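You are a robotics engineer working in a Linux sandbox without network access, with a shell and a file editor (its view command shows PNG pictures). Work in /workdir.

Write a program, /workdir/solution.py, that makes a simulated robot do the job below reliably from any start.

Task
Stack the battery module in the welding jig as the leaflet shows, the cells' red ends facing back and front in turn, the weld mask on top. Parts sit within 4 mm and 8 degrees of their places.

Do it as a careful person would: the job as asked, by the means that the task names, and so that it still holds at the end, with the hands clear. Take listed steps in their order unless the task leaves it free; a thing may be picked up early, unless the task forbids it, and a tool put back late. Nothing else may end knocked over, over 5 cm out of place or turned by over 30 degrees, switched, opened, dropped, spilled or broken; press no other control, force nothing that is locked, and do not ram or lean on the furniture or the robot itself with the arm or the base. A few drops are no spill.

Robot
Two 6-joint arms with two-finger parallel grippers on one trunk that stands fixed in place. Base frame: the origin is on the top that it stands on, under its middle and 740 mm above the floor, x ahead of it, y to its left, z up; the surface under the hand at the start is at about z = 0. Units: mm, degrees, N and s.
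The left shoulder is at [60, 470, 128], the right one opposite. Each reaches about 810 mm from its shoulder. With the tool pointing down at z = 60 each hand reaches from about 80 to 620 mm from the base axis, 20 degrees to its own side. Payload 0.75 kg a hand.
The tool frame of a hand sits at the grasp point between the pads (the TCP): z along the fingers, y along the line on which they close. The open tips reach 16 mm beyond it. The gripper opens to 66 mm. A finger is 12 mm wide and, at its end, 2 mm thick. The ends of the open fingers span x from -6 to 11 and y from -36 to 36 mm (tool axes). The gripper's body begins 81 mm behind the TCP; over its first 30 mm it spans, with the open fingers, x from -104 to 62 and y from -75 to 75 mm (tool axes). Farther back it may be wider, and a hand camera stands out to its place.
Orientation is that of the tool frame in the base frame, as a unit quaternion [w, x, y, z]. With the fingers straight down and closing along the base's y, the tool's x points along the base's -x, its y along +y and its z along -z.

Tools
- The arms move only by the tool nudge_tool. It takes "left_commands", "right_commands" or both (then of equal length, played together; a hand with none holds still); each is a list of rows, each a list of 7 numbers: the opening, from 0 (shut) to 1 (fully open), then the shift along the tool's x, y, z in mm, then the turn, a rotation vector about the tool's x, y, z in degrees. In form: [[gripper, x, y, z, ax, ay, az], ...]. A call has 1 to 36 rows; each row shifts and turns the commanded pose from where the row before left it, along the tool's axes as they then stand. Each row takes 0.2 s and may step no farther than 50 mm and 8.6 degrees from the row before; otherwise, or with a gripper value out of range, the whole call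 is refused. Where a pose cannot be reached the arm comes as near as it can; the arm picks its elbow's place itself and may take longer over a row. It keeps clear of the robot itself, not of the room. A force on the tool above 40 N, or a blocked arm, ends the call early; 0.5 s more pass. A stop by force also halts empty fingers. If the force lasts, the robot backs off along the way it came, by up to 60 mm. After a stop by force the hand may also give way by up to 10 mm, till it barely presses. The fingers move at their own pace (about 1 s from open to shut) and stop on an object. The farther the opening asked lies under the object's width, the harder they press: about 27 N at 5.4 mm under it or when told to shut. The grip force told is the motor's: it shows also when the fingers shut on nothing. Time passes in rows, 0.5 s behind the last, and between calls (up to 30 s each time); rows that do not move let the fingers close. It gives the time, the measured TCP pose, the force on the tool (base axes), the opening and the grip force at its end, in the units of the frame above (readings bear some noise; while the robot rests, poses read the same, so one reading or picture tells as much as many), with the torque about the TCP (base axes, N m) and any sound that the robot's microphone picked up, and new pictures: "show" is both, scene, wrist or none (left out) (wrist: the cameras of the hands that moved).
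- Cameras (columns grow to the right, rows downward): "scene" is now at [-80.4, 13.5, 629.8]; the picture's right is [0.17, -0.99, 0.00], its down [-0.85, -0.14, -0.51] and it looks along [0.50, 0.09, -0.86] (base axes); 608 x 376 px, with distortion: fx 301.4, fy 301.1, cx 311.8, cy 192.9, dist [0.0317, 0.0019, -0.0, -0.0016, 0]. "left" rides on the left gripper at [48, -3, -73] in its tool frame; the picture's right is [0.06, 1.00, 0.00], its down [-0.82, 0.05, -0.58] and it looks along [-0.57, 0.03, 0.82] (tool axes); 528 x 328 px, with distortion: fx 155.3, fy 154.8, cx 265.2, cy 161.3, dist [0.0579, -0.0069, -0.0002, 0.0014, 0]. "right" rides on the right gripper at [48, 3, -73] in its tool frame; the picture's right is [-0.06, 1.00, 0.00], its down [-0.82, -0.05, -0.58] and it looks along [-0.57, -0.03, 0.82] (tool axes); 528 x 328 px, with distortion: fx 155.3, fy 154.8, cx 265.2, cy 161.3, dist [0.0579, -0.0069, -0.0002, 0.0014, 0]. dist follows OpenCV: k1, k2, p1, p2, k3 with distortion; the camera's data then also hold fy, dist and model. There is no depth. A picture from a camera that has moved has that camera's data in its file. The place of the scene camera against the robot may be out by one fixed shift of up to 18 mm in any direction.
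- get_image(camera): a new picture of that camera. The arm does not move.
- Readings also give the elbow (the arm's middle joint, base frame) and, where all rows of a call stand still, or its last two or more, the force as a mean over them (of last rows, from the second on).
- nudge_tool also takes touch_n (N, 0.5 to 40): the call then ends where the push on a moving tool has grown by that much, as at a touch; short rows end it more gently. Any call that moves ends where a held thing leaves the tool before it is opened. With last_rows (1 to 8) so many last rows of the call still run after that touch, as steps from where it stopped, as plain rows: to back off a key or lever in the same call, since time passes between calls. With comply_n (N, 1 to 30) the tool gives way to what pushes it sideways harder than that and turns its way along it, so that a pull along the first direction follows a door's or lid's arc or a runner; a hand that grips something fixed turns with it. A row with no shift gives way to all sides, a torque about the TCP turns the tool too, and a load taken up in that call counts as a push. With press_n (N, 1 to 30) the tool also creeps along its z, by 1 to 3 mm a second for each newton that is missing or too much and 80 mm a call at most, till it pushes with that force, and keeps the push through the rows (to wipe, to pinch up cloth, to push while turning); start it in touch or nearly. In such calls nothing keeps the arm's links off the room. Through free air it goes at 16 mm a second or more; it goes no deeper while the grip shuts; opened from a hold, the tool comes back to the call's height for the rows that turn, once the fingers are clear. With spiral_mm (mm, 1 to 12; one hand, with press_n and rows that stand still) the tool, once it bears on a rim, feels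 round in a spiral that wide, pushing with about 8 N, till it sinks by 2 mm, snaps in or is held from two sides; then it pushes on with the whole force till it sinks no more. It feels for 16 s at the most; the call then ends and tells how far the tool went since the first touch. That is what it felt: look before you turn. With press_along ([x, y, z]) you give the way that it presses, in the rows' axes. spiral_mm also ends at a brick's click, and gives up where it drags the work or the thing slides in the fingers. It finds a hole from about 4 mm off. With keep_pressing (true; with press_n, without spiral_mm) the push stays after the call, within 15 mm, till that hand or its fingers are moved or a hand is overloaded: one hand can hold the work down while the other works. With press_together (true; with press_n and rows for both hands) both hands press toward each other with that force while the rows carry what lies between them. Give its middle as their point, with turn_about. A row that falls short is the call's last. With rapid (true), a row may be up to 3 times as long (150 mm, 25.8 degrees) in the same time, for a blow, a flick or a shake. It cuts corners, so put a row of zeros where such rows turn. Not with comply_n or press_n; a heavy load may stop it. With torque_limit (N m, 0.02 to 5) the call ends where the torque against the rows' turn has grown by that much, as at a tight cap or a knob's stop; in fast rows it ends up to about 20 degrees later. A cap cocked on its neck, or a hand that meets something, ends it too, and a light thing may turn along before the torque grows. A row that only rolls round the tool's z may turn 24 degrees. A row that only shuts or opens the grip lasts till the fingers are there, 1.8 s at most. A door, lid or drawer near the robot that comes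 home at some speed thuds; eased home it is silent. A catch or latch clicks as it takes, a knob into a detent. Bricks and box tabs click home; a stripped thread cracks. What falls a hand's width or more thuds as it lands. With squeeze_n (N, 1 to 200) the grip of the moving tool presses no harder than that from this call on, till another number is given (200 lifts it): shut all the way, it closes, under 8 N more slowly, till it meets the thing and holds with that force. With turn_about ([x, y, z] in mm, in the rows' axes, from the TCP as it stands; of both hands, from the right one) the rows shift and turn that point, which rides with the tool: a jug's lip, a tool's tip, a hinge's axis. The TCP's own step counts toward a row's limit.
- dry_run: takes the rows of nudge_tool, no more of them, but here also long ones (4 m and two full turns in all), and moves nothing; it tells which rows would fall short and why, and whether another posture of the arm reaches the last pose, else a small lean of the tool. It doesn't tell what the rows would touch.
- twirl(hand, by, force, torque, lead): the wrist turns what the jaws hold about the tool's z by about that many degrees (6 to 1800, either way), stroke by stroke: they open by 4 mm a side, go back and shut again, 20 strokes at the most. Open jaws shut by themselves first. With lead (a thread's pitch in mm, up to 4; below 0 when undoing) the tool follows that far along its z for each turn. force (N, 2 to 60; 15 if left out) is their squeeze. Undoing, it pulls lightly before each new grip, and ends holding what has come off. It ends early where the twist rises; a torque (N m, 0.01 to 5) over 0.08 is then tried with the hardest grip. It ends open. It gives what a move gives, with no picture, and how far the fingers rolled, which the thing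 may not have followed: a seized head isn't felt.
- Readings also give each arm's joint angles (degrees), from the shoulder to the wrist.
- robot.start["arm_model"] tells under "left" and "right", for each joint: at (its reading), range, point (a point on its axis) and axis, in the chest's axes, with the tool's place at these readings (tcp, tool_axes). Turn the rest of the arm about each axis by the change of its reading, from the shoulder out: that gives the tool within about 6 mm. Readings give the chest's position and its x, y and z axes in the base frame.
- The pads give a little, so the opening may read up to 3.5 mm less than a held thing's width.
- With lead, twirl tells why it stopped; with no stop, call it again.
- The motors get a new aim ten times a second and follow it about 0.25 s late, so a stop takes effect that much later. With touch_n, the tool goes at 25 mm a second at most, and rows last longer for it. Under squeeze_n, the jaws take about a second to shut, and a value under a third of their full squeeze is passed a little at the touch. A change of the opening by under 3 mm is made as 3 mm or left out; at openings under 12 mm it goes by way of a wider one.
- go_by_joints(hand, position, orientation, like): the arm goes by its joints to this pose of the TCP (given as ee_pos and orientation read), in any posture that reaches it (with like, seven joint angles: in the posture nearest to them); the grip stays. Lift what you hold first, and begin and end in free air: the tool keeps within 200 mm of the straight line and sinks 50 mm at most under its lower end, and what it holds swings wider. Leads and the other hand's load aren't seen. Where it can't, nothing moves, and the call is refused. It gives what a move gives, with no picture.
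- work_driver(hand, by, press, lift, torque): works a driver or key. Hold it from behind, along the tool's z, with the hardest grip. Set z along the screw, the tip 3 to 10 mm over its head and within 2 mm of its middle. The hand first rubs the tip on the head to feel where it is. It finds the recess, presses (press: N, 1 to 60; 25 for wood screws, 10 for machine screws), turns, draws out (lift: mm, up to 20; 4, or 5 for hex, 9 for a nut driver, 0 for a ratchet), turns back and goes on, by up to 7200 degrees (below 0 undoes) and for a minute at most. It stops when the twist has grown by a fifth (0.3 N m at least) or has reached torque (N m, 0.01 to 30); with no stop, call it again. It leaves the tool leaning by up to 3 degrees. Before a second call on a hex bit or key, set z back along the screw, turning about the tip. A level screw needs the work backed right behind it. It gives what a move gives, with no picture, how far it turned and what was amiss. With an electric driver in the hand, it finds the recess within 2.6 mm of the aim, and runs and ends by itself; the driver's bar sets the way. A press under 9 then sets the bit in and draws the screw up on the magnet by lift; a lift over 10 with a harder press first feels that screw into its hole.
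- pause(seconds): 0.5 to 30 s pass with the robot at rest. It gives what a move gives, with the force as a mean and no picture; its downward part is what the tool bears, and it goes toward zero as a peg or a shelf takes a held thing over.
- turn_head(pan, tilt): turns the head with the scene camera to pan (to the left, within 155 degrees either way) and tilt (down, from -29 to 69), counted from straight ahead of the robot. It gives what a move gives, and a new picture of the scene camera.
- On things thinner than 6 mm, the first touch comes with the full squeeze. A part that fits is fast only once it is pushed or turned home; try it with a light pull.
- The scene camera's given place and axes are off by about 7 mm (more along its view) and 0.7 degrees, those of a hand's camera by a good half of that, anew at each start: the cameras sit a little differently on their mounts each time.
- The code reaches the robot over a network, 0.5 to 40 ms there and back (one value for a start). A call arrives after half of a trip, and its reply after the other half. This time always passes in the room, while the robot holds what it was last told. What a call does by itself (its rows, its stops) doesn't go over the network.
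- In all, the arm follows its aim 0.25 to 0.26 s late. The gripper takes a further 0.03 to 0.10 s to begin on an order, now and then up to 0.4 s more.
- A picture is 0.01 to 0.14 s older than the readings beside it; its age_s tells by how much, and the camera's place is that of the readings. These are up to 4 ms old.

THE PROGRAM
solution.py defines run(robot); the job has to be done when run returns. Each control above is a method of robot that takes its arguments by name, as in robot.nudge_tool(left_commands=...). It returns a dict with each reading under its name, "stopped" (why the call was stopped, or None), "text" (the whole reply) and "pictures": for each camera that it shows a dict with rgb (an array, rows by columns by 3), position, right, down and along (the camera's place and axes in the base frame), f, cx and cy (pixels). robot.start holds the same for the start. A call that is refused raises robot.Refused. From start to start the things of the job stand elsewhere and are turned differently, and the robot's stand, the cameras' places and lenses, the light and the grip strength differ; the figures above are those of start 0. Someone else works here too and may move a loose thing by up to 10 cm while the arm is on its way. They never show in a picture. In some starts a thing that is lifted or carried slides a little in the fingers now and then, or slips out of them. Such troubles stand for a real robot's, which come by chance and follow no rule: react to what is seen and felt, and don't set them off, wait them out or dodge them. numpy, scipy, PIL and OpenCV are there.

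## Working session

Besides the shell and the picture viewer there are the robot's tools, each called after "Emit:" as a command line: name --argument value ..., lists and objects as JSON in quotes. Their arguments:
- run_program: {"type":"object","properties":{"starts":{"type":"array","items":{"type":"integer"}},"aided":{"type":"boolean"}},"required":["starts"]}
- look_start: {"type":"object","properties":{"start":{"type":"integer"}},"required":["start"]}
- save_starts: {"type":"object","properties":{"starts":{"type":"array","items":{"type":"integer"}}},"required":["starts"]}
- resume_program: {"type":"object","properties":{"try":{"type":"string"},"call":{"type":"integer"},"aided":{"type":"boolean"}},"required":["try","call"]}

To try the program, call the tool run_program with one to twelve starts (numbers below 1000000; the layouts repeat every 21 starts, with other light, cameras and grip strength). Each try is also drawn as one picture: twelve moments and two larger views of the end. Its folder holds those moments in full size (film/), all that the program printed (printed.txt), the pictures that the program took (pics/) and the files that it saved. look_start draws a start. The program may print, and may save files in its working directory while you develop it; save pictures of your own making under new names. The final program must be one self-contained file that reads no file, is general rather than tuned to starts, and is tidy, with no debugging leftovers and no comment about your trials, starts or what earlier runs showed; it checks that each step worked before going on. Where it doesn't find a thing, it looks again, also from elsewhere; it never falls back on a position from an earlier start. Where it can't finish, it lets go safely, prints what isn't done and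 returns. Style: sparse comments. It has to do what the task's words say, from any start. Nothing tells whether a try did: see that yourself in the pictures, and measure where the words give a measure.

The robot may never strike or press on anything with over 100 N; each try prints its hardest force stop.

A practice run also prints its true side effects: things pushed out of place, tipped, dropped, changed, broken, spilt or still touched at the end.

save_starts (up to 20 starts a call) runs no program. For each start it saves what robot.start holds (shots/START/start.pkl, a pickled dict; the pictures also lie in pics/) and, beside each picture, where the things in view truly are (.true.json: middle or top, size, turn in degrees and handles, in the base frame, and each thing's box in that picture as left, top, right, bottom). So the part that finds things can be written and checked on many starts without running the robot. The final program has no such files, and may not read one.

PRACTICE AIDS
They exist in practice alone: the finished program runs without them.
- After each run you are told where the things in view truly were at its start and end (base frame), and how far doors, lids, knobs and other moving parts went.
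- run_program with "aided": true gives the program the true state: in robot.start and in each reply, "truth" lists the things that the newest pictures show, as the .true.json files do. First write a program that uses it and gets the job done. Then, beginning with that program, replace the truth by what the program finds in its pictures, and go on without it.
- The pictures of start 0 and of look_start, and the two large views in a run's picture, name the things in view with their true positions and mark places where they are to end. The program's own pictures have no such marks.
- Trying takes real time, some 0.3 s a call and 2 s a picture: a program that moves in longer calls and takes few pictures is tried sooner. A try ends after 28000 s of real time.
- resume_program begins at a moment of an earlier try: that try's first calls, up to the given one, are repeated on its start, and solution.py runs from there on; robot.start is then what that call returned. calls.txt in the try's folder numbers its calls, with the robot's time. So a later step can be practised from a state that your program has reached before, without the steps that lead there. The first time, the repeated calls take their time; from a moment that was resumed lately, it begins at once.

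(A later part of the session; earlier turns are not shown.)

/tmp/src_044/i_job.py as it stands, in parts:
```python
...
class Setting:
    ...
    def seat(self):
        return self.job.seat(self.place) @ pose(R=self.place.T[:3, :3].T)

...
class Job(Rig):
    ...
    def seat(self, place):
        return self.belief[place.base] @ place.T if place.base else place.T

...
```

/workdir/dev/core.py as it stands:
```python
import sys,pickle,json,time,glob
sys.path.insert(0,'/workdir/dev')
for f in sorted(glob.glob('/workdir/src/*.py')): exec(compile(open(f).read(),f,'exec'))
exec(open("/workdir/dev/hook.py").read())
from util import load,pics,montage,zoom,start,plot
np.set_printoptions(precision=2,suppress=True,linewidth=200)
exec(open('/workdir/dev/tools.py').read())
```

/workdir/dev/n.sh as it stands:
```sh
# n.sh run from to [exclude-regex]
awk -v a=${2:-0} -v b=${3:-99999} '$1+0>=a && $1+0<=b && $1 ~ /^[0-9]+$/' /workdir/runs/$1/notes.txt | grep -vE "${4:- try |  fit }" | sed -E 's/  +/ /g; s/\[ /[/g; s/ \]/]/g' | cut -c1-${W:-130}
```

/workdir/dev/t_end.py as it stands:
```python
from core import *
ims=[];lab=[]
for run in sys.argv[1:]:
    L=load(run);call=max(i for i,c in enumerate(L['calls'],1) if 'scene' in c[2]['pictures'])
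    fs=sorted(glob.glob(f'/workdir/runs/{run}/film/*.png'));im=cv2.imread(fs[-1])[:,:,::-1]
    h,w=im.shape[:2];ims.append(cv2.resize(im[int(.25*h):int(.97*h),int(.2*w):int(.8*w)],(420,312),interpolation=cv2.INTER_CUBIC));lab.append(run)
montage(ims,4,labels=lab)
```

Emit:
run_program --starts '[20,41,122,123,124,126,127,128,129,130,131,132]'

```text
start 20: the program ran to its end; ended at 1570 s after 1050 calls; force stops 0; side effects: none; picture: runs/044_start20/film.png
truly, at the start (base frame, mm): small battery cell middle [321.0, 436.0, 65.0], turned -87.0 degrees; small battery cell middle [325.0, 374.0, 65.0], turned -87.0 degrees; small battery cell middle [328.0, 312.0, 65.0], turned -87.0 degrees; small battery cell middle [425.0, 441.0, 65.0], turned -87.0 degrees; small battery cell middle [428.0, 380.0, 65.0], turned -87.0 degrees; small battery cell middle [432.0, 318.0, 65.0], turned -87.0 degrees; insulating plate middle [396.0, -112.0, 57.0], turned -85.0 degrees; insulating plate middle [399.0, -148.0, 57.0], turned -85.0 degrees; insulating plate middle [402.0, -184.0, 57.0], turned -85.0 degrees; insulating plate middle [405.0, -220.0, 57.0], turned -85.0 degrees; insulating plate middle [408.0, -256.0, 57.0], turned -85.0 degrees; link carrier middle [161.0, -256.0, 7.0], turned 143.0 degrees; cell link middle [397.0, -38.0, 8.0], turned -55.0 degrees; cell link middle [421.0, -323.0, 8.0], turned 84.0 degrees; cell link middle [338.0, 116.0, 8.0], turned 93.0 degrees; cell link middle [312.0, -179.0, 8.0], turned -120.0 degrees
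truly, at the end (base frame, mm): small battery cell middle [248.0, 151.0, 72.0], turned -90.0 degrees; small battery cell middle [248.0, 86.0, 72.0], turned -90.0 degrees; small battery cell middle [248.0, 23.0, 72.0], turned -90.0 degrees; small battery cell middle [248.0, 118.0, 72.0], turned 90.0 degrees; small battery cell middle [248.0, 54.0, 72.0], turned 90.0 degrees; small battery cell middle [248.0, -10.0, 72.0], turned 90.0 degrees; insulating plate middle [248.0, 70.0, 63.0], turned -90.0 degrees; insulating plate middle [248.0, 102.0, 63.0], turned -90.0 degrees; insulating plate middle [248.0, 135.0, 63.0], turned -90.0 degrees; link carrier middle [248.0, 70.0, 127.0], turned -90.0 degrees; cell link middle [230.0, 38.0, 132.0], turned 90.0 degrees; cell link middle [230.0, 103.0, 132.0], turned 89.0 degrees; cell link middle [265.0, 6.0, 132.0], turned -90.0 degrees; cell link middle [265.0, 69.0, 132.0], turned -89.0 degrees; black end lug middle [231.0, 166.0, 132.0], turned -90.0 degrees; red end lug middle [229.0, -25.0, 132.0], turned -90.0 degrees
calls 1050 wall 1474 cpu 106

start 41: the program ran to its end; ended at 1700 s after 1196 calls; force stops 0; side effects: none; picture: runs/044_start41/film.png
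truly, at the start (base frame, mm): small battery cell middle [321.0, 436.0, 65.0], turned -87.0 degrees; small battery cell middle [325.0, 374.0, 65.0], turned -87.0 degrees; small battery cell middle [328.0, 312.0, 65.0], turned -87.0 degrees; small battery cell middle [425.0, 441.0, 65.0], turned -87.0 degrees; small battery cell middle [428.0, 380.0, 65.0], turned -87.0 degrees; small battery cell middle [432.0, 318.0, 65.0], turned -87.0 degrees; insulating plate middle [396.0, -112.0, 57.0], turned -85.0 degrees; insulating plate middle [399.0, -148.0, 57.0], turned -85.0 degrees; insulating plate middle [402.0, -184.0, 57.0], turned -85.0 degrees; insulating plate middle [405.0, -220.0, 57.0], turned -85.0 degrees; insulating plate middle [408.0, -256.0, 57.0], turned -85.0 degrees; link carrier middle [161.0, -256.0, 7.0], turned 143.0 degrees; cell link middle [397.0, -38.0, 8.0], turned -55.0 degrees; cell link middle [421.0, -323.0, 8.0], turned 84.0 degrees; cell link middle [338.0, 116.0, 8.0], turned 93.0 degrees; cell link middle [312.0, -179.0, 8.0], turned -120.0 degrees
truly, at the end (base frame, mm): small battery cell middle [249.0, 150.0, 72.0], turned -90.0 degrees; small battery cell middle [248.0, 86.0, 72.0], turned -90.0 degrees; small battery cell middle [248.0, 22.0, 72.0], turned -90.0 degrees; small battery cell middle [248.0, 117.0, 72.0], turned 90.0 degrees; small battery cell middle [249.0, 53.0, 72.0], turned 90.0 degrees; small battery cell middle [248.0, -10.0, 72.0], turned 90.0 degrees; insulating plate middle [248.0, 70.0, 63.0], turned -90.0 degrees; insulating plate middle [248.0, 102.0, 63.0], turned -90.0 degrees; insulating plate middle [248.0, 134.0, 63.0], turned -90.0 degrees; link carrier middle [248.0, 70.0, 127.0],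 turned -90.0 degrees; cell link middle [231.0, 38.0, 132.0], turned 90.0 degrees; cell link middle [230.0, 102.0, 132.0], turned -90.0 degrees; black end lug middle [230.0, 166.0, 132.0], turned -89.0 degrees; red end lug middle [230.0, -27.0, 132.0], turned -89.0 degrees; weld mask middle [248.0, 70.0, 148.0], turned -90.0 degrees; foam cell tray middle [373.0, 377.0, 11.0], turned -87.0 degrees
calls 1196 wall 1598 cpu 117

start 122: the program ran to its end; ended at 1595 s after 1220 calls; force stops 0; side effects: none; picture: runs/044_start122/film.png
truly, at the start (base frame, mm): small battery cell middle [309.0, 358.0, 65.0], turned -87.0 degrees; small battery cell middle [312.0, 296.0, 65.0], turned -87.0 degrees; small battery cell middle [316.0, 234.0, 65.0], turned -87.0 degrees; small battery cell middle [413.0, 363.0, 65.0], turned -87.0 degrees; small battery cell middle [416.0, 302.0, 65.0], turned -87.0 degrees; small battery cell middle [419.0, 240.0, 65.0], turned -87.0 degrees; insulating plate middle [383.0, -237.0, 57.0], turned -88.0 degrees; insulating plate middle [384.0, -273.0, 57.0], turned -88.0 degrees; insulating plate middle [385.0, -309.0, 57.0], turned -88.0 degrees; insulating plate middle [386.0, -345.0, 57.0], turned -88.0 degrees; insulating plate middle [387.0, -381.0, 57.0], turned -88.0 degrees; link carrier middle [89.0, -268.0, 7.0], turned -46.0 degrees; cell link middle [460.0, -472.0, 8.0], turned 109.0 degrees; cell link middle [267.0, -440.0, 8.0], turned 129.0 degrees; cell link middle [358.0, -111.0, 8.0], turned -173.0 degrees; cell link middle [434.0, -92.0, 8.0], turned -137.0 degrees
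truly, at the end (base frame, mm): small battery cell middle [248.0, 50.0, 72.0], turned -90.0 degrees; small battery cell middle [249.0, -15.0, 72.0], turned -90.0 degrees; small battery cell middle [248.0, -78.0, 72.0], turned -90.0 degrees; small battery cell middle [249.0, 18.0, 72.0], turned 90.0 degrees; small battery cell middle [248.0, -47.0, 72.0], turned 90.0 degrees; small battery cell middle [248.0, -111.0, 72.0], turned 90.0 degrees; insulating plate middle [249.0, -95.0, 63.0], turned -90.0 degrees; insulating plate middle [247.0, 34.0, 63.0], turned 90.0 degrees; link carrier middle [248.0, -30.0, 127.0], turned -90.0 degrees; cell link middle [231.0, -62.0, 132.0], turned 90.0 degrees; black end lug middle [230.0, 66.0, 132.0], turned -90.0 degrees; red end lug middle [230.0, -126.0, 132.0], turned 89.0 degrees; weld mask middle [248.0, -30.0, 148.0], turned -90.0 degrees; slotted rack middle [385.0, -310.0, 15.0], turned -88.0 degrees; foam cell tray middle [362.0, 300.0, 11.0], turned -87.0 degrees
calls 1220 wall 1512 cpu 117

start 123: the program ran to its end; ended at 1519 s after 1145 calls; force stops 0; side effects: none; picture: runs/044_start123/film.png
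truly, at the start (base frame, mm): small battery cell middle [221.0, 327.0, 65.0], turned -83.0 degrees; small battery cell middle [228.0, 265.0, 65.0], turned -83.0 degrees; small battery cell middle [235.0, 204.0, 65.0], turned -83.0 degrees; small battery cell middle [324.0, 339.0, 65.0], turned -83.0 degrees; small battery cell middle [331.0, 278.0, 65.0], turned -83.0 degrees; small battery cell middle [339.0, 216.0, 65.0], turned -83.0 degrees; insulating plate middle [320.0, -244.0, 57.0], turned -92.0 degrees; insulating plate middle [319.0, -280.0, 57.0], turned -92.0 degrees; insulating plate middle [318.0, -316.0, 57.0], turned -92.0 degrees; insulating plate middle [317.0, -352.0, 57.0], turned -92.0 degrees; insulating plate middle [316.0, -388.0, 57.0], turned -92.0 degrees; link carrier middle [10.0, -259.0, 7.0], turned 83.0 degrees; cell link middle [104.0, -285.0, 8.0], turned 119.0 degrees; cell link middle [404.0, -408.0, 8.0], turned 173.0 degrees; cell link middle [341.0, -116.0, 8.0], turned -42.0 degrees; cell link middle [447.0, -328.0, 8.0], turned -1.0 degrees
truly, at the end (base frame, mm): small battery cell middle [149.0, -78.0, 72.0], turned -90.0 degrees; small battery cell middle [148.0, 50.0, 72.0], turned -90.0 degrees; small battery cell middle [148.0, 19.0, 72.0], turned 90.0 degrees; small battery cell middle [148.0, -14.0, 72.0], turned -90.0 degrees; small battery cell middle [148.0, -47.0, 72.0], turned 90.0 degrees; small battery cell middle [148.0, -111.0, 72.0], turned 90.0 degrees; insulating plate middle [149.0, -94.0, 63.0], turned -90.0 degrees; insulating plate middle [149.0, -63.0, 63.0], turned -90.0 degrees; insulating plate middle [147.0, -30.0, 63.0], turned -90.0 degrees; insulating plate middle [149.0, 34.0,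 63.0], turned -90.0 degrees; link carrier middle [148.0, -29.0, 127.0], turned -90.0 degrees; cell link middle [131.0, -62.0, 132.0], turned 90.0 degrees; cell link middle [131.0, 3.0, 132.0], turned 90.0 degrees; black end lug middle [130.0, 66.0, 132.0], turned 91.0 degrees; red end lug middle [129.0, -127.0, 132.0], turned 91.0 degrees; weld mask middle [148.0, -31.0, 148.0], turned -90.0 degrees
calls 1145 wall 1442 cpu 111

start 124: the program ran to its end; ended at 1480 s after 1066 calls; force stops 0; side effects: none; picture: runs/044_start124/film.png
truly, at the start (base frame, mm): small battery cell middle [345.0, 320.0, 65.0], turned -98.0 degrees; small battery cell middle [335.0, 258.0, 65.0], turned -98.0 degrees; small battery cell middle [326.0, 197.0, 65.0], turned -98.0 degrees; small battery cell middle [447.0, 304.0, 65.0], turned -98.0 degrees; small battery cell middle [438.0, 243.0, 65.0], turned -98.0 degrees; small battery cell middle [429.0, 182.0, 65.0], turned -98.0 degrees; insulating plate middle [327.0, -211.0, 57.0], turned -82.0 degrees; insulating plate middle [332.0, -246.0, 57.0], turned -82.0 degrees; insulating plate middle [336.0, -282.0, 57.0], turned -82.0 degrees; insulating plate middle [341.0, -318.0, 57.0], turned -82.0 degrees; insulating plate middle [346.0, -353.0, 57.0], turned -82.0 degrees; link carrier middle [219.0, -345.0, 7.0], turned -92.0 degrees; cell link middle [371.0, -546.0, 8.0], turned 75.0 degrees; cell link middle [431.0, 16.0, 8.0], turned 123.0 degrees; cell link middle [380.0, -25.0, 8.0], turned 112.0 degrees; cell link middle [386.0, -89.0, 8.0], turned 17.0 degrees
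truly, at the end (base frame, mm): small battery cell middle [248.0, 51.0, 72.0], turned -90.0 degrees; small battery cell middle [249.0, -14.0, 72.0], turned -90.0 degrees; small battery cell middle [248.0, -78.0, 72.0], turned -90.0 degrees; small battery cell middle [248.0, 19.0, 72.0], turned 90.0 degrees; small battery cell middle [248.0, -46.0, 72.0], turned 91.0 degrees; small battery cell middle [249.0, -110.0, 72.0], turned 90.0 degrees; insulating plate middle [249.0, -94.0, 63.0], turned -90.0 degrees; insulating plate middle [249.0, -62.0, 63.0], turned -90.0 degrees; insulating plate middle [248.0, -30.0, 63.0], turned -90.0 degrees; insulating plate middle [248.0, 2.0, 63.0], turned -90.0 degrees; insulating plate middle [248.0, 35.0, 63.0], turned 90.0 degrees; link carrier middle [248.0, -30.0, 127.0], turned -90.0 degrees; cell link middle [230.0, -62.0, 132.0], turned -90.0 degrees; cell link middle [231.0, 2.0, 132.0], turned 90.0 degrees; cell link middle [266.0, -94.0, 132.0], turned -90.0 degrees; black end lug middle [231.0, 66.0, 132.0], turned -90.0 degrees
calls 1066 wall 1409 cpu 120

start 126: the program ran to its end; ended at 1777 s after 1187 calls; force stops 0; side effects: none; picture: runs/044_start126/film.png
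truly, at the start (base frame, mm): small battery cell middle [363.0, 453.0, 65.0], turned -88.0 degrees; small battery cell middle [365.0, 391.0, 65.0], turned -88.0 degrees; small battery cell middle [368.0, 329.0, 65.0], turned -88.0 degrees; small battery cell middle [467.0, 457.0, 65.0], turned -88.0 degrees; small battery cell middle [469.0, 395.0, 65.0], turned -88.0 degrees; small battery cell middle [472.0, 333.0, 65.0], turned -88.0 degrees; insulating plate middle [412.0, -143.0, 57.0], turned -92.0 degrees; insulating plate middle [411.0, -179.0, 57.0], turned -92.0 degrees; insulating plate middle [410.0, -215.0, 57.0], turned -92.0 degrees; insulating plate middle [408.0, -251.0, 57.0], turned -92.0 degrees; insulating plate middle [407.0, -287.0, 57.0], turned -92.0 degrees; link carrier middle [169.0, -305.0, 7.0], turned -166.0 degrees; cell link middle [319.0, 43.0, 8.0], turned 73.0 degrees; cell link middle [434.0, 15.0, 8.0], turned -130.0 degrees; cell link middle [259.0, -181.0, 8.0], turned 126.0 degrees; cell link middle [417.0, -82.0, 8.0], turned 140.0 degrees
truly, at the end (base frame, mm): small battery cell middle [248.0, 150.0, 72.0], turned -90.0 degrees; small battery cell middle [248.0, 86.0, 72.0], turned -90.0 degrees; small battery cell middle [248.0, 22.0, 72.0], turned -90.0 degrees; small battery cell middle [248.0, 119.0, 72.0], turned 90.0 degrees; small battery cell middle [248.0, 55.0, 72.0], turned 90.0 degrees; small battery cell middle [248.0, -10.0, 72.0], turned 90.0 degrees; insulating plate middle [247.0, 70.0, 63.0], turned 90.0 degrees; insulating plate middle [248.0, 102.0, 63.0], turned -90.0 degrees; insulating plate middle [248.0, 135.0, 63.0], turned -90.0 degrees; link carrier middle [248.0, 71.0, 127.0], turned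 -90.0 degrees; cell link middle [231.0, 102.0, 132.0], turned -90.0 degrees; cell link middle [266.0, 7.0, 132.0], turned -90.0 degrees; cell link middle [231.0, 39.0, 132.0], turned 90.0 degrees; black end lug middle [230.0, 168.0, 132.0], turned -90.0 degrees; red end lug middle [231.0, -25.0, 132.0], turned -90.0 degrees; weld mask middle [248.0, 71.0, 148.0], turned 90.0 degrees
calls 1187 wall 1644 cpu 124

start 127: the program ran to its end; ended at 1689 s after 1289 calls; force stops 0; side effects: none; picture: runs/044_start127/film.png
truly, at the start (base frame, mm): small battery cell middle [281.0, 269.0, 65.0], turned -89.0 degrees; small battery cell middle [282.0, 207.0, 65.0], turned -89.0 degrees; small battery cell middle [283.0, 145.0, 65.0], turned -89.0 degrees; small battery cell middle [385.0, 271.0, 65.0], turned -89.0 degrees; small battery cell middle [386.0, 209.0, 65.0], turned -89.0 degrees; small battery cell middle [387.0, 147.0, 65.0], turned -89.0 degrees; insulating plate middle [286.0, -350.0, 57.0], turned -78.0 degrees; insulating plate middle [294.0, -386.0, 57.0], turned -78.0 degrees; insulating plate middle [301.0, -421.0, 57.0], turned -78.0 degrees; insulating plate middle [309.0, -456.0, 57.0], turned -78.0 degrees; insulating plate middle [317.0, -491.0, 57.0], turned -78.0 degrees; link carrier middle [191.0, -376.0, 7.0], turned -91.0 degrees; cell link middle [386.0, -35.0, 8.0], turned -144.0 degrees; cell link middle [342.0, -172.0, 8.0], turned -67.0 degrees; cell link middle [503.0, -391.0, 8.0], turned -136.0 degrees; cell link middle [110.0, -357.0, 8.0], turned 158.0 degrees
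truly, at the end (base frame, mm): small battery cell middle [198.0, 0.0, 72.0], turned -90.0 degrees; small battery cell middle [198.0, -64.0, 72.0], turned -90.0 degrees; small battery cell middle [198.0, -31.0, 72.0], turned 90.0 degrees; small battery cell middle [198.0, -128.0, 72.0], turned -90.0 degrees; small battery cell middle [198.0, -97.0, 72.0], turned 90.0 degrees; small battery cell middle [198.0, -161.0, 72.0], turned 90.0 degrees; insulating plate middle [199.0, -112.0, 63.0], turned -90.0 degrees; insulating plate middle [198.0, -47.0, 63.0], turned -90.0 degrees; insulating plate middle [198.0, -80.0, 63.0], turned -90.0 degrees; insulating plate middle [198.0, -144.0, 63.0], turned -90.0 degrees; link carrier middle [198.0, -79.0, 127.0], turned -90.0 degrees; cell link middle [180.0, -47.0, 132.0], turned 91.0 degrees; cell link middle [180.0, -112.0, 132.0], turned 90.0 degrees; black end lug middle [180.0, 17.0, 132.0], turned -90.0 degrees; red end lug middle [180.0, -175.0, 132.0], turned -90.0 degrees; weld mask middle [199.0, -81.0, 148.0], turned -90.0 degrees
calls 1289 wall 1583 cpu 124

start 128: the program ran to its end; ended at 1532 s after 1182 calls; force stops 0; side effects: none; picture: runs/044_start128/film.png
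truly, at the start (base frame, mm): small battery cell middle [290.0, 306.0, 65.0], turned -87.0 degrees; small battery cell middle [293.0, 244.0, 65.0], turned -87.0 degrees; small battery cell middle [297.0, 182.0, 65.0], turned -87.0 degrees; small battery cell middle [394.0, 312.0, 65.0], turned -87.0 degrees; small battery cell middle [397.0, 250.0, 65.0], turned -87.0 degrees; small battery cell middle [401.0, 188.0, 65.0], turned -87.0 degrees; insulating plate middle [385.0, -238.0, 57.0], turned -93.0 degrees; insulating plate middle [384.0, -274.0, 57.0], turned -93.0 degrees; insulating plate middle [382.0, -310.0, 57.0], turned -93.0 degrees; insulating plate middle [380.0, -346.0, 57.0], turned -93.0 degrees; insulating plate middle [378.0, -382.0, 57.0], turned -93.0 degrees; link carrier middle [109.0, -287.0, 7.0], turned -37.0 degrees; cell link middle [65.0, 48.0, 8.0], turned 91.0 degrees; cell link middle [350.0, 19.0, 8.0], turned 35.0 degrees; cell link middle [55.0, -138.0, 8.0], turned -151.0 degrees; cell link middle [328.0, -57.0, 8.0], turned 162.0 degrees
truly, at the end (base frame, mm): small battery cell middle [198.0, 50.0, 72.0], turned -90.0 degrees; small battery cell middle [198.0, -14.0, 72.0], turned -90.0 degrees; small battery cell middle [198.0, 18.0, 72.0], turned 89.0 degrees; small battery cell middle [198.0, -79.0, 72.0], turned -90.0 degrees; small battery cell middle [198.0, -47.0, 72.0], turned 90.0 degrees; small battery cell middle [198.0, -110.0, 72.0], turned 90.0 degrees; insulating plate middle [199.0, -94.0, 63.0], turned 90.0 degrees; insulating plate middle [198.0, -62.0, 63.0], turned 90.0 degrees; insulating plate middle [198.0, -30.0, 63.0], turned 90.0 degrees; insulating plate middle [198.0, 2.0, 63.0], turned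 90.0 degrees; insulating plate middle [198.0, 35.0, 63.0], turned 90.0 degrees; link carrier middle [199.0, -29.0, 127.0], turned -90.0 degrees; cell link middle [181.0, -62.0, 132.0], turned -90.0 degrees; cell link middle [180.0, 2.0, 132.0], turned -90.0 degrees; cell link middle [216.0, 34.0, 132.0], turned 90.0 degrees; black end lug middle [180.0, 66.0, 132.0], turned -90.0 degrees
calls 1182 wall 1528 cpu 118

start 129: the program ran to its end; ended at 1579 s after 1067 calls; force stops 0; side effects: none; picture: runs/044_start129/film.png
truly, at the start (base frame, mm): small battery cell middle [341.0, 406.0, 65.0], turned -93.0 degrees; small battery cell middle [338.0, 344.0, 65.0], turned -93.0 degrees; small battery cell middle [334.0, 282.0, 65.0], turned -93.0 degrees; small battery cell middle [445.0, 400.0, 65.0], turned -93.0 degrees; small battery cell middle [442.0, 338.0, 65.0], turned -93.0 degrees; small battery cell middle [438.0, 276.0, 65.0], turned -93.0 degrees; insulating plate middle [402.0, -177.0, 57.0], turned -88.0 degrees; insulating plate middle [403.0, -213.0, 57.0], turned -88.0 degrees; insulating plate middle [405.0, -249.0, 57.0], turned -88.0 degrees; insulating plate middle [406.0, -285.0, 57.0], turned -88.0 degrees; insulating plate middle [408.0, -321.0, 57.0], turned -88.0 degrees; link carrier middle [201.0, -285.0, 7.0], turned -90.0 degrees; cell link middle [488.0, -261.0, 8.0], turned -132.0 degrees; cell link middle [33.0, -178.0, 8.0], turned -73.0 degrees; cell link middle [316.0, -309.0, 8.0], turned 180.0 degrees; cell link middle [377.0, -16.0, 8.0], turned -33.0 degrees
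truly, at the end (base frame, mm): small battery cell middle [248.0, 101.0, 72.0], turned -90.0 degrees; small battery cell middle [249.0, 35.0, 72.0], turned -90.0 degrees; small battery cell middle [248.0, -28.0, 72.0], turned -90.0 degrees; small battery cell middle [248.0, 68.0, 72.0], turned 90.0 degrees; small battery cell middle [248.0, 4.0, 72.0], turned 90.0 degrees; small battery cell middle [248.0, -60.0, 72.0], turned 90.0 degrees; insulating plate middle [248.0, -45.0, 63.0], turned -90.0 degrees; insulating plate middle [248.0, -12.0, 63.0], turned -90.0 degrees; insulating plate middle [248.0, 20.0, 63.0], turned -90.0 degrees; insulating plate middle [248.0, 52.0, 63.0], turned -90.0 degrees; insulating plate middle [248.0, 84.0, 63.0], turned -90.0 degrees; link carrier middle [248.0, 20.0, 127.0], turned -90.0 degrees; cell link middle [230.0, -11.0, 132.0], turned 90.0 degrees; cell link middle [266.0, -44.0, 132.0], turned -90.0 degrees; cell link middle [230.0, 50.0, 132.0], turned -91.0 degrees; black end lug middle [231.0, 116.0, 132.0], turned -91.0 degrees
calls 1067 wall 1463 cpu 103

start 130: the program ran to its end; ended at 1604 s after 1319 calls; force stops 0; side effects: none; picture: runs/044_start130/film.png
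truly, at the start (base frame, mm): small battery cell middle [334.0, 304.0, 65.0], turned -102.0 degrees; small battery cell middle [321.0, 243.0, 65.0], turned -102.0 degrees; small battery cell middle [308.0, 183.0, 65.0], turned -102.0 degrees; small battery cell middle [436.0, 282.0, 65.0], turned -102.0 degrees; small battery cell middle [423.0, 222.0, 65.0], turned -102.0 degrees; small battery cell middle [410.0, 161.0, 65.0], turned -102.0 degrees; insulating plate middle [347.0, -229.0, 57.0], turned -79.0 degrees; insulating plate middle [354.0, -264.0, 57.0], turned -79.0 degrees; insulating plate middle [361.0, -299.0, 57.0], turned -79.0 degrees; insulating plate middle [368.0, -335.0, 57.0], turned -79.0 degrees; insulating plate middle [375.0, -370.0, 57.0], turned -79.0 degrees; link carrier middle [228.0, -343.0, 7.0], turned -92.0 degrees; cell link middle [126.0, -231.0, 8.0], turned 127.0 degrees; cell link middle [282.0, -511.0, 8.0], turned 31.0 degrees; cell link middle [136.0, -53.0, 8.0], turned 89.0 degrees; cell link middle [110.0, -335.0, 8.0], turned 80.0 degrees
truly, at the end (base frame, mm): small battery cell middle [248.0, 50.0, 72.0], turned -90.0 degrees; small battery cell middle [248.0, -13.0, 72.0], turned -90.0 degrees; small battery cell middle [248.0, -79.0, 72.0], turned -90.0 degrees; small battery cell middle [248.0, 19.0, 72.0], turned 90.0 degrees; small battery cell middle [248.0, -47.0, 72.0], turned 90.0 degrees; small battery cell middle [248.0, -110.0, 72.0], turned 90.0 degrees; insulating plate middle [248.0, -94.0, 63.0], turned -90.0 degrees; insulating plate middle [248.0, -62.0, 63.0], turned -90.0 degrees; insulating plate middle [248.0, -30.0, 63.0], turned -90.0 degrees; insulating plate middle [249.0, 2.0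, 63.0], turned -90.0 degrees; insulating plate middle [248.0, 35.0, 63.0], turned 90.0 degrees; link carrier middle [248.0, -30.0, 127.0], turned -90.0 degrees; cell link middle [231.0, -64.0, 132.0], turned 89.0 degrees; cell link middle [231.0, 3.0, 132.0], turned -91.0 degrees; black end lug middle [231.0, 66.0, 132.0], turned -90.0 degrees; red end lug middle [231.0, -126.0, 132.0], turned 90.0 degrees
calls 1319 wall 1602 cpu 121

start 131: the program ran to its end; ended at 1621 s after 1162 calls; force stops 0; side effects: none; picture: runs/044_start131/film.png
truly, at the start (base frame, mm): small battery cell middle [341.0, 343.0, 65.0], turned -94.0 degrees; small battery cell middle [337.0, 281.0, 65.0], turned -94.0 degrees; small battery cell middle [333.0, 219.0, 65.0], turned -94.0 degrees; small battery cell middle [445.0, 337.0, 65.0], turned -94.0 degrees; small battery cell middle [441.0, 275.0, 65.0], turned -94.0 degrees; small battery cell middle [437.0, 213.0, 65.0], turned -94.0 degrees; insulating plate middle [396.0, -176.0, 57.0], turned -90.0 degrees; insulating plate middle [397.0, -212.0, 57.0], turned -90.0 degrees; insulating plate middle [397.0, -248.0, 57.0], turned -90.0 degrees; insulating plate middle [397.0, -284.0, 57.0], turned -90.0 degrees; insulating plate middle [397.0, -320.0, 57.0], turned -90.0 degrees; link carrier middle [113.0, -260.0, 7.0], turned -85.0 degrees; cell link middle [442.0, 49.0, 8.0], turned 142.0 degrees; cell link middle [132.0, 114.0, 8.0], turned -99.0 degrees; cell link middle [382.0, -35.0, 8.0], turned 141.0 degrees; cell link middle [418.0, -102.0, 8.0], turned -51.0 degrees
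truly, at the end (base frame, mm): small battery cell middle [248.0, 101.0, 72.0], turned -90.0 degrees; small battery cell middle [247.0, 37.0, 72.0], turned -90.0 degrees; small battery cell middle [248.0, -28.0, 72.0], turned -90.0 degrees; small battery cell middle [248.0, 69.0, 72.0], turned 90.0 degrees; small battery cell middle [248.0, 3.0, 72.0], turned 90.0 degrees; small battery cell middle [248.0, -61.0, 72.0], turned 90.0 degrees; insulating plate middle [248.0, -45.0, 63.0], turned -90.0 degrees; insulating plate middle [249.0, -13.0, 63.0], turned -90.0 degrees; insulating plate middle [249.0, 20.0, 63.0], turned -90.0 degrees; insulating plate middle [248.0, 52.0, 63.0], turned 90.0 degrees; insulating plate middle [249.0, 84.0, 63.0], turned -90.0 degrees; link carrier middle [248.0, 20.0, 127.0], turned -90.0 degrees; cell link middle [265.0, -45.0, 132.0], turned -90.0 degrees; cell link middle [231.0, 53.0, 132.0], turned -90.0 degrees; cell link middle [231.0, -13.0, 132.0], turned 90.0 degrees; black end lug middle [230.0, 116.0, 132.0], turned 89.0 degrees
calls 1162 wall 1589 cpu 146

start 132: the program ran to its end; ended at 1690 s after 1201 calls; force stops 0; side effects: none; picture: runs/044_start132/film.png
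truly, at the start (base frame, mm): small battery cell middle [318.0, 311.0, 65.0], turned -85.0 degrees; small battery cell middle [323.0, 249.0, 65.0], turned -85.0 degrees; small battery cell middle [328.0, 187.0, 65.0], turned -85.0 degrees; small battery cell middle [421.0, 320.0, 65.0], turned -85.0 degrees; small battery cell middle [427.0, 258.0, 65.0], turned -85.0 degrees; small battery cell middle [432.0, 196.0, 65.0], turned -85.0 degrees; insulating plate middle [408.0, -236.0, 57.0], turned -77.0 degrees; insulating plate middle [416.0, -271.0, 57.0], turned -77.0 degrees; insulating plate middle [424.0, -306.0, 57.0], turned -77.0 degrees; insulating plate middle [431.0, -341.0, 57.0], turned -77.0 degrees; insulating plate middle [439.0, -376.0, 57.0], turned -77.0 degrees; link carrier middle [61.0, -275.0, 7.0], turned 88.0 degrees; cell link middle [146.0, -80.0, 8.0], turned -151.0 degrees; cell link middle [383.0, -18.0, 8.0], turned -57.0 degrees; cell link middle [345.0, -135.0, 8.0], turned -80.0 degrees; cell link middle [354.0, -552.0, 8.0], turned -128.0 degrees
truly, at the end (base frame, mm): small battery cell middle [248.0, 51.0, 72.0], turned -90.0 degrees; small battery cell middle [248.0, -14.0, 72.0], turned -90.0 degrees; small battery cell middle [248.0, -78.0, 72.0], turned -90.0 degrees; small battery cell middle [247.0, 19.0, 72.0], turned 90.0 degrees; small battery cell middle [248.0, -45.0, 72.0], turned 90.0 degrees; small battery cell middle [248.0, -110.0, 72.0], turned 90.0 degrees; insulating plate middle [248.0, -94.0, 63.0], turned -90.0 degrees; insulating plate middle [248.0, -62.0, 63.0], turned -90.0 degrees; insulating plate middle [248.0, -30.0, 63.0], turned -90.0 degrees; insulating plate middle [248.0, 2.0,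 63.0], turned -90.0 degrees; insulating plate middle [249.0, 35.0, 63.0], turned 90.0 degrees; link carrier middle [248.0, -29.0, 127.0], turned -90.0 degrees; cell link middle [231.0, -62.0, 132.0], turned 90.0 degrees; cell link middle [230.0, 2.0, 132.0], turned -90.0 degrees; black end lug middle [231.0, 67.0, 132.0], turned -90.0 degrees; red end lug middle [230.0, -125.0, 132.0], turned -90.0 degrees
calls 1201 wall 1624 cpu 159
```

```bash
cd /workdir; grep -c "" runs/044_*/notes.txt | tr '\n' ' '; echo; grep -E "TROUBLE|STOPPED|mistaken|shove|shed|Traceback" runs/044_*/notes.txt | cut -c1-190; for r in runs/044_*; do echo -n "$r: "; grep checkpoint $r/notes.txt | tail -1 | tr '\n' ' '; cat $r/printed.txt | tr '\n' ' '; echo; done; cd dev; python t_end.py $(cd ../runs; ls -d 044_*)
```

```text
runs/044_start122/notes.txt:1048 runs/044_start123/notes.txt:970 runs/044_start124/notes.txt:942 runs/044_start126/notes.txt:1130 runs/044_start127/notes.txt:1021 runs/044_start128/notes.txt:987 runs/044_start129/notes.txt:1028 runs/044_start130/notes.txt:1021 runs/044_start131/notes.txt:1032 runs/044_start132/notes.txt:1051 runs/044_start20/notes.txt:1044 runs/044_start41/notes.txt:1107 
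runs/044_start126/notes.txt:927 TROUBLE the left arm stopped: left hand out of reach, approached as far as the arm can
runs/044_start127/notes.txt:742 TROUBLE the link is not where it should be
runs/044_start127/notes.txt:965 TROUBLE the link is not where it should be
runs/044_start130/notes.txt:961 TROUBLE the right arm stopped: right hand out of reach, approached as far as the arm can
runs/044_start131/notes.txt:67 TROUBLE the plate is not where it should be
runs/044_start131/notes.txt:687 TROUBLE the link is not where it should be
runs/044_start131/notes.txt:745 TROUBLE the link is not where it should be
runs/044_start132/notes.txt:366 TROUBLE a pose is out of reach
runs/044_start132/notes.txt:638 TROUBLE the carrier is not where it should be
runs/044_start132/notes.txt:1124 TROUBLE the mask sits askew in the fingers
runs/044_start41/notes.txt:87 TROUBLE the plate is not where it should be
runs/044_start122: 1173 checkpoint 1 calls 1220 wall 1512 cpu 117 
runs/044_start123: 1068 checkpoint 1 calls 1145 wall 1442 cpu 111 
runs/044_start124: 977 checkpoint 1 calls 1066 wall 1409 cpu 120 
runs/044_start126: 1101 checkpoint 1 calls 1187 wall 1644 cpu 124 
runs/044_start127: 1219 checkpoint 1 calls 1289 wall 1583 cpu 124 
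runs/044_start128: 1112 checkpoint 1 calls 1182 wall 1528 cpu 118 
runs/044_start129: 993 checkpoint 1 calls 1067 wall 1463 cpu 103 
runs/044_start130: 1256 checkpoint 1 calls 1319 wall 1602 cpu 121 
runs/044_start131: 1082 checkpoint 1 calls 1162 wall 1589 cpu 146 
runs/044_start132: 1073 checkpoint 1 calls 1201 wall 1624 cpu 159 
runs/044_start20: 970 checkpoint 1 calls 1050 wall 1474 cpu 106 
runs/044_start41: 1121 checkpoint 1 calls 1196 wall 1598 cpu 117 
```

View /workdir/pics/a.png

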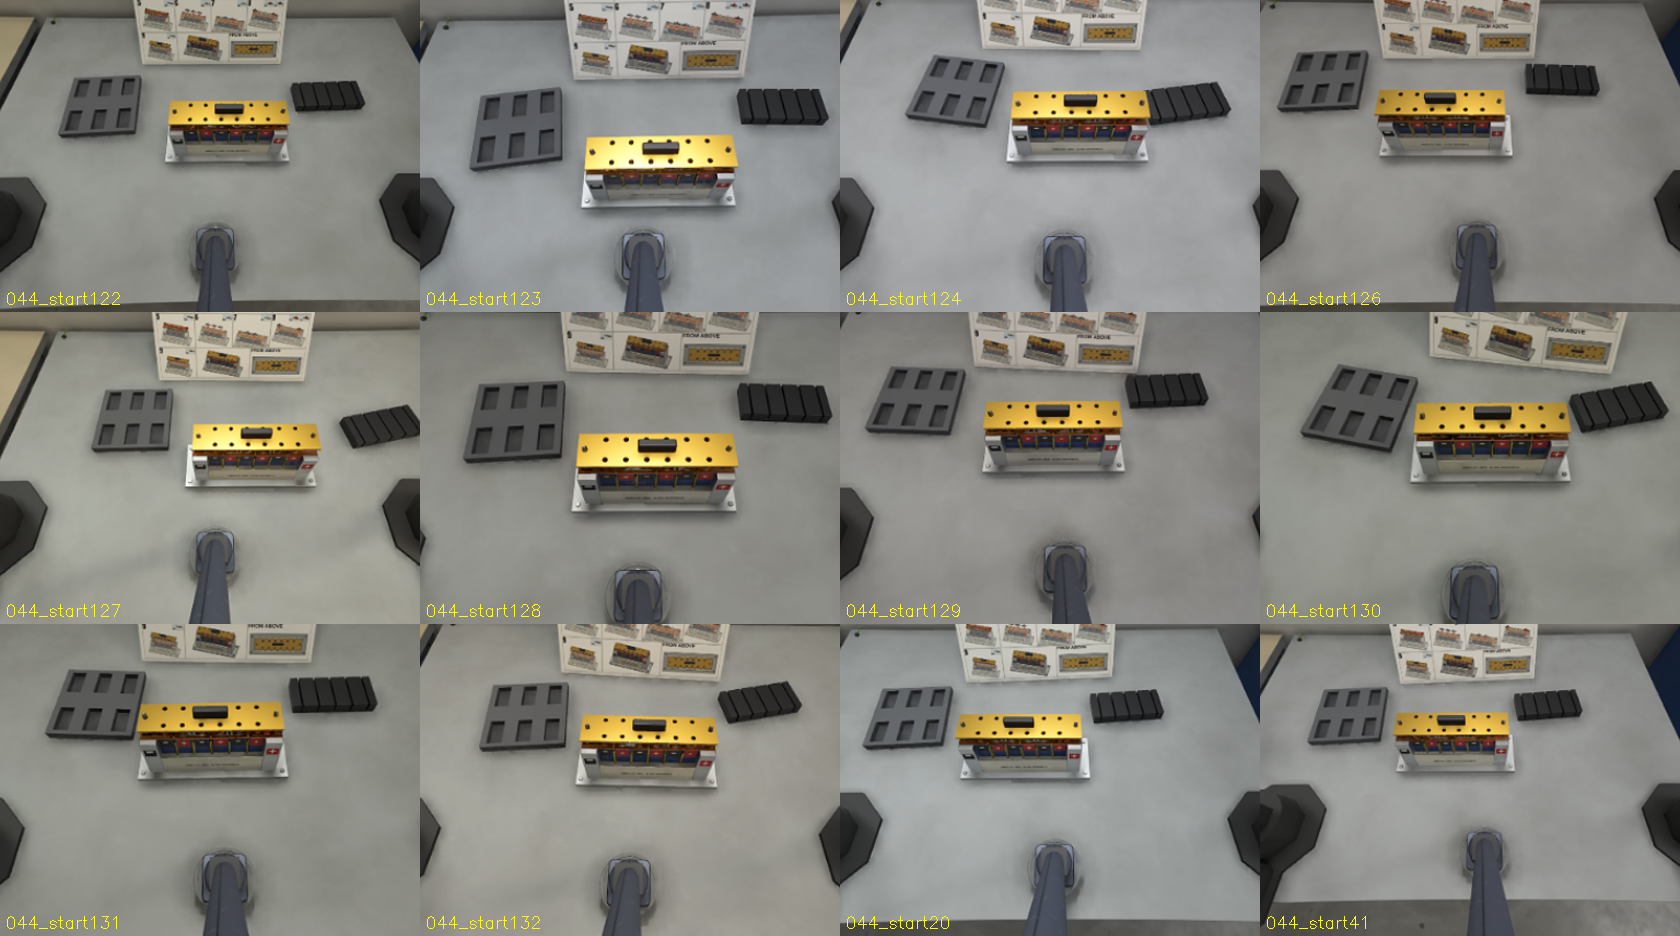

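```bash
cd /workdir; cat dev/t_end.py; W=170 bash dev/n.sh 044_start132 1095 1201 try | head -90; ls runs/044_start132 runs/044_start132/film
```

```text
from core import *
ims=[];lab=[]
for run in sys.argv[1:]:
    L=load(run);call=max(i for i,c in enumerate(L['calls'],1) if 'scene' in c[2]['pictures'])
    fs=sorted(glob.glob(f'/workdir/runs/{run}/film/*.png'));im=cv2.imread(fs[-1])[:,:,::-1]
    h,w=im.shape[:2];ims.append(cv2.resize(im[int(.25*h):int(.97*h),int(.2*w):int(.8*w)],(420,312),interpolation=cv2.INTER_CUBIC));lab.append(run)
montage(ims,4,labels=lab)
1102 carry mask left [208.9 308.3 0.1 -0. -0.1 173.9] lean 0.00 15.40 0.00 False
1104 fit 387 mask 0.60 217 [-0.5 0.5 -0.3 -0. 0.3 0.1] chi 1.00
1106 fit 388 mask 0.68 198 [-0.1 -0. -0.5 -0. 0.2 -0.] chi 1.27
1111 grip miss [0.3 -0.1 0.2 -0.1 -0.1 -0.2]
1112 width 13.70
1114 fit 389 mask held 0.51 100 [-0.1 -0.1 -0.2 0.7 0.4 -0.3] chi 1.20
1114 depth 17.50 17.56
1114 put mask True [0. 0. 127.2 0. 0. 0.]
1124 fit 390 jig 0.00 0 [0. 0. 0. 0. 0. 0.] chi 0.00
1124 fit 391 mask held 0.15 114 [0. -0.4 -0.3 -0.1 0.1 0.1] chi 1.31
1124 TROUBLE the mask sits askew in the fingers
1126 put mask False [209.3 307.8 -0.2 0. 0. 174.]
1133 shifted mask left 0.11 0.64 [-0.6 0. 8.4 0.1 -5.2 -0.2] [] 53.73
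1133 fit 392 mask held 0.63 115 [0. 0. 0.1 -0. -0. 0.1] chi 0.17
1134 sink 4.42 [0.8 -1.9 1.5 -0.4 -0.5 0.4]
1136 fit 393 mask held 0.66 115 [-0.1 0.5 -0.1 0.5 0.2 0.] chi 1.35
1136 seat -0.59 -0.13 [-0.5 1.5 0.6 0.2 0.2 -0.2]
1140 fit 394 mask 0.72 206 [-0.7 0. -0.1 -0. 0.3 -0.] chi 1.09
1140 placed mask [-0.4 0. -0. -0. 0.1 -0.]
1157 carry mask left [209.7 307.7 -0.2 -0.2 -0. 173.9] lean 0.00 15.40 0.00 False
1160 fit 395 mask 0.64 207 [-0.9 2.1 -0.5 0.1 0.2 -0.] chi 1.54
1162 fit 396 mask 0.58 179 [0.1 0.2 -0.3 0. 0.1 0.1] chi 0.99
1164 grip miss [0.1 0.7 0.3 0.4 0.1 0.2]
1165 width 13.70
1167 fit 397 mask held 0.49 100 [-0.3 -0.8 -0.2 -1. 0.4 0.] chi 1.06
1167 depth 17.50 18.40
1167 put mask True [0. 0. 127.2 0. 0. 0.]
1175 fit 398 jig 0.00 0 [0. 0. 0. 0. 0. 0.] chi 0.00
1175 fit 399 mask held 0.39 99 [0. -0.1 -0.1 -0.1 0. -0.1] chi 0.41
1177 fit 400 jig 0.00 0 [0. 0. 0. 0. 0. 0.] chi 0.00
1177 fit 401 mask held 0.38 98 [0. -0.1 -0. -0.1 -0. -0.1] chi 0.33
1189 peck False [-0.1 -1.8 1.2 -0.3 0. 0.3]
1191 fit 402 jig 0.00 0 [0. 0. 0. 0. 0. 0.] chi 0.00
1191 fit 403 mask held 0.37 97 [0. -0. -0.1 -0.1 -0. -0.] chi 0.39
1192 sink 4 [0.7 0.2 2.6 -0.3 -0.2 0.4]
1194 fit 404 jig 0.00 0 [0. 0. 0. 0. 0. 0.] chi 0.00
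1194 fit 405 mask held 0.37 97 [-0. -0.2 -0.2 -0.3 -0. 0.] chi 0.82
1194 seat 0.31 0.40 [0.2 0.6 -0.3 -0. 0. 0.4]
1198 fit 406 jig 0.77 40 [0.5 -0.1 0.1 0. -0.1 0.] chi 0.65
1198 fit 407 mask 0.50 190 [0.4 0.2 -0.2 0.3 0.3 -0.5] chi 0.89
1198 placed mask [0.3 0.1 -0.2 0.3 0.3 -0.4]
runs/044_start132:
calls.txt
film
film.png
log.pkl
notes.txt
pics
printed.txt
solution.py

runs/044_start132/film:
00_0s.png
01_44s.png
02_106s.png
03_157s.png
04_249s.png
05_384s.png
06_601s.png
07_784s.png
08_966s.png
09_1130s.png
10_1389s.png
11_1690s.png
```

```bash
cd /workdir; for a in "126 905 960" "130 940 985" "132 345 385"; do set -- $a; echo == $a; W=150 bash dev/n.sh 044_start$1 $2 $3 "try|fit" | head -24; done; for a in "127 730 800" "127 955 1000" "131 680 790"; do set -- $a; echo == $a; W=150 bash dev/n.sh 044_start$1 $2 $3 "try" | head -24; done
```

```text
== 126 905 960
905 peck True [0.3 0.5 0.8 0.4 0. -0.2]
909 seat 0.66 0.77 [-0.7 -2.2 -0.7 -0.3 -0. 0.2]
913 placed link [-0.5 -1.2 -0.3 0.2 -0.2 -0.1]
913 checkpoint 3
923 carry black link left [128.7 356.3 0.2 0.1 -0. 167.8] lean 30.00 12.00 0.00 False
927 TROUBLE the left arm stopped: left hand out of reach, approached as far as the arm can
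937 carry black link left [128.7 357. 0.3 0.1 0. 168.1] lean 30.00 16.80 0.00 False
952 grip miss [0. 0.2 -0.1 0.4 0.4 0.1]
953 width 13.60
954 draw 20 [10. -17.3 10.] 0.00
958 depth 5.50 5.26
959 put black link False [100. 0. 0. 0. 0. 0.]
== 130 940 985
940 placed link [0.7 -0. 1.1 -0.3 -0.3 -0.3]
940 checkpoint 5
940 carry link right [107.9 -333.9 -0.1 -0. 0.1 170.3] lean 20.00 12.00 0.00 False
961 TROUBLE the right arm stopped: right hand out of reach, approached as far as the arm can
972 carry link right [107.8 -333.4 -0.1 0. 0.1 170.5] lean 20.00 12.00 0.00 False
== 132 345 385
347 sink 26.25 [-0.8 1.3 -3.7 0.4 0.4 -0.2]
348 sink 11.91 [-1.1 1.4 -2.4 0.4 0.4 -0.2]
349 sink 4 [-0.9 1.2 -1. 0.4 0.5 -0.2]
351 seat 0.96 1.26 [-0.8 1.1 -1. 0.4 0.4 -0.2]
355 placed cell [-0.1 0.1 0.8 -0.3 -0.1 0.1]
355 checkpoint 13
355 carry cell left [414.5 320.2 6.2 -0. -0.1 5.] lean 18.00 58.00 0.00 False
361 grip miss [0.4 0.8 -0.4 0. 0.6 0.2]
362 width 55.60
364 depth 41.45 41.93
364 put cell True [0. -48.4 12. 0. 0. 0.]
366 shifted cell left 0.26 0.58 [2.2 0. 7.2 0.2 -1.3 0.2] [] 49.56
366 TROUBLE a pose is out of reach
367 put cell True [52.5 61.1 4.8 0. 0. 0.]
374 peck True [0.2 -0.4 0.9 -0. -0.1 0.2]
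379 peck True [0.2 0.1 -0.3 -0.2 0.1 -0.2]
383 seat -0.74 -0.47 [-1.1 1.3 0.7 0.4 0.4 0.2]
== 127 730 800
730 sink 15.83 [-0.1 0.4 -0.1 0.3 0.2 0.1]
731 sink 4 [-0.4 0.2 0.4 0.5 0.2 0.1]
733 fit 283 jig 0.79 16 [0.2 0. 0. -0. 0. -0.] chi 0.48
733 fit 284 carrier held 0.53 141 [0. 0. 0.3 -0.2 0. 0.1] chi 0.98
733 seat -0.05 1.03 [-0.3 0.3 0.1 0.4 0.4 -0.]
737 fit 285 jig 0.00 0 [0. 0. 0. 0. 0. 0.] chi 0.00
737 fit 286 carrier 0.53 207 [0.3 -0.6 0.5 -0.1 -0.2 0.] chi 0.84
737 placed carrier [0.2 -0.4 0.4 -0.1 -0.1 0.]
737 checkpoint 8
740 carry link right [344.5 -172.1 -0.2 0.1 0. 22.5] lean 0.00 12.00 0.00 False
742 fit 287 link 0.25 105 [0.8 0.3 0.1 -0. -0. -0.1] chi 0.52
742 TROUBLE the link is not where it should be
743 carry link right [506.6 -390.5 -0.2 -0.1 -0.1 133.6] lean 0.00 12.00 0.00 False
745 fit 288 link 0.33 107 [-0.8 -0.4 0.1 -0. 0. -0.3] chi 0.57
747 fit 289 link 0.29 90 [0. 0.1 -0. -0.1 -0. 0.] chi 0.23
751 grip miss [-0.1 0.3 -0.7 -0.1 0.1 0.2]
752 width 8.80
754 fit 290 link held 0.43 79 [0.4 -0. -0. -0.1 0.1 -0.] chi 0.41
754 depth 10.00 10.07
754 put link True [18. 64.6 125.2 0. 0. 0.]
756 fit 291 jig 0.56 198 [1.2 -0.9 -0.2 -0.1 -0. -0.] chi 2.06
756 fit 292 link held 0.45 82 [-0.7 0. 0.1 0. 0. 0.] chi 1.64
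758 fit 293 jig 0.59 173 [0.1 -0.3 0.1 -0. 0.1 0.] chi 1.12
758 fit 294 link held 0.45 84 [-0.3 0. 0.3 0.1 -0. -0.] chi 0.74
== 127 955 1000
965 fit 314 link 0.07 49 [-1.2 0.3 -0. -0. -0. 0.] chi 0.70
965 TROUBLE the link is not where it should be
980 leads link 1.00 [344. -172.4] link 0.32 [266. -7.4] link 0.27 [344. -139.4] link 0.26 [350. -205.4] link 0.20 [338. -85.4]
983 confirm link 0 0.62 102.10 0.91 [344.7 -172.1 -0.7 0.3 0.1 22.6]
983 fit 315 link 0.61 102 [0. 0. -0.4 0.2 0. 0.] chi 0.69
983 carry link right [344.7 -172.1 -0.1 0.1 0. 22.6] lean 10.00 12.00 0.00 False
985 fit 316 link 0.37 108 [0.7 0.5 -0.2 0. -0. -0.2] chi 0.60
987 fit 317 link 0.34 109 [-0. -0.1 0.2 -0. -0. 0.2] chi 0.51
989 grip miss [-0.1 0.4 0.6 0. 0.1 0.6]
990 width 8.80
992 fit 318 link held 0.44 76 [1. -0. 0.4 0. 0.2 0.1] chi 1.12
992 depth 9.13 10.18
992 put link True [18. -64.6 125.2 0. 0. 0.]
994 fit 319 jig 0.58 238 [1. 0.1 -0.8 -0. -0. 0.1] chi 2.03
994 fit 320 link held 0.42 77 [-0.2 0.1 0.6 0. 0. 0.] chi 1.01
996 fit 321 jig 0.59 210 [0.3 -0.1 0. -0.1 0.1 0.] chi 1.34
996 fit 322 link held 0.39 78 [-0. 0. 0.2 0. -0.3 -0.] chi 0.45
1000 peck True [0.1 0.1 0.6 -0.1 -0.1 -0.1]
== 131 680 790
680 fit 315 jig 0.66 185 [-0. -0. -0. 0. 0.1 0.] chi 0.47
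680 fit 316 link held 0.60 80 [-0.1 0. 0.1 -0. 0.2 0.] chi 0.39
680 seat 0.84 1.02 [-0.2 0.1 -0.8 0.4 -0.1 -0.5]
684 fit 317 jig 0.64 193 [-0.1 -0.1 0.1 -0. -0. -0.1] chi 0.68
684 fit 318 link 0.68 92 [-0.5 0.6 0.8 0.2 0.2 0.4] chi 1.26
684 placed link [-0.5 0.5 0.7 0.2 0.2 0.4]
684 checkpoint 7
684 carry link right [415.1 -104.2 -0.2 -0. -0. 40.2] lean 0.00 12.00 0.00 False
687 fit 319 link 0.00 116 [0. 0. 0. -0. 0. 0.] chi 0.00
687 TROUBLE the link is not where it should be
688 carry link left [439. 54.7 -0.1 -0. 0. 53.] lean 0.00 12.00 0.00 False
691 fit 320 link 0.56 101 [-0. -0.5 -0.2 0.1 -0.1 0.1] chi 0.48
693 fit 321 link 0.50 80 [-0.1 0.2 0.1 0.1 -0. 0.1] chi 0.51
699 grip miss [-0.6 -0.4 0.6 -0.1 0.5 0.4]
700 width 8.80
702 fit 322 link held 0.37 85 [-0.7 -0. -0.1 0. 0.1 0.1] chi 0.73
702 depth 10.00 10.46
702 put link True [18. 0. 125.2 0. 0. 0.]
704 fit 323 jig 0.57 247 [-0.2 -0.2 -0.1 -0.1 -0.1 0.2] chi 1.33
704 fit 324 link held 0.43 83 [0.3 0. 0.6 0. 0.2 0.1] chi 1.40
706 fit 325 jig 0.59 237 [-0.3 0.2 0.1 -0. 0. 0.] chi 1.00
706 fit 326 link held 0.51 84 [-0.3 -0.1 0.5 -0.1 -0.1 0.1] chi 0.98
706 peck True [0.3 -0.3 -1.1 -0.3 0.1 -0.1]
708 fit 327 jig 0.58 224 [0.2 -0. 0.2 0. -0.1 -0.] chi 0.86
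```

```bash
cd /workdir; cat > /tmp/st.py <<'E'
import sys,glob,re,collections
import numpy as np
att=collections.defaultdict(list);seat=collections.defaultdict(list)
for f in sum((glob.glob(f'/workdir/runs/{p}_*/notes.txt') for p in sys.argv[1:]),[]):
    kind=None;last=None;n=0
    for l in open(f):
        w=l.split()
        if len(w)>2 and w[1]=='put': kind=w[2] if 'True' in l else None; n=0
        if len(w)>2 and w[1]=='entry' and kind:
            key=(kind,w[2]); a=int(w[3])
            if a==0: att[key].append(0)
            else: att[key][-1]=a
        if len(w)>2 and w[1]=='seat' and kind:
            if n==0: seat[kind].append(0)
            else: seat[kind][-1]=n
            n+=1
for k,v in att.items(): print(k,np.bincount(v))
for k,v in seat.items(): print('seat',k,np.bincount(v))
E
python /tmp/st.py 044
```

```text
('plate', '58.60') [60  8  2  2]
('cell', '108') [24]
('cell', '58.60') [72]
('cell', '102') [48]
('carrier', '39.40') [13]
('link', '6.80') [55  4  1]
('black', '6.80') [12]
('red', '6.80') [11  1]
('mask', '16.40') [11  1]
('cell', '15.00') [0 1]
seat plate [66  3  0  1  0  0  1]
seat cell [68  5]
seat carrier [10  1  1]
seat link [58  1  1]
seat black [11  0  1]
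seat red [12]
seat mask [12]
```

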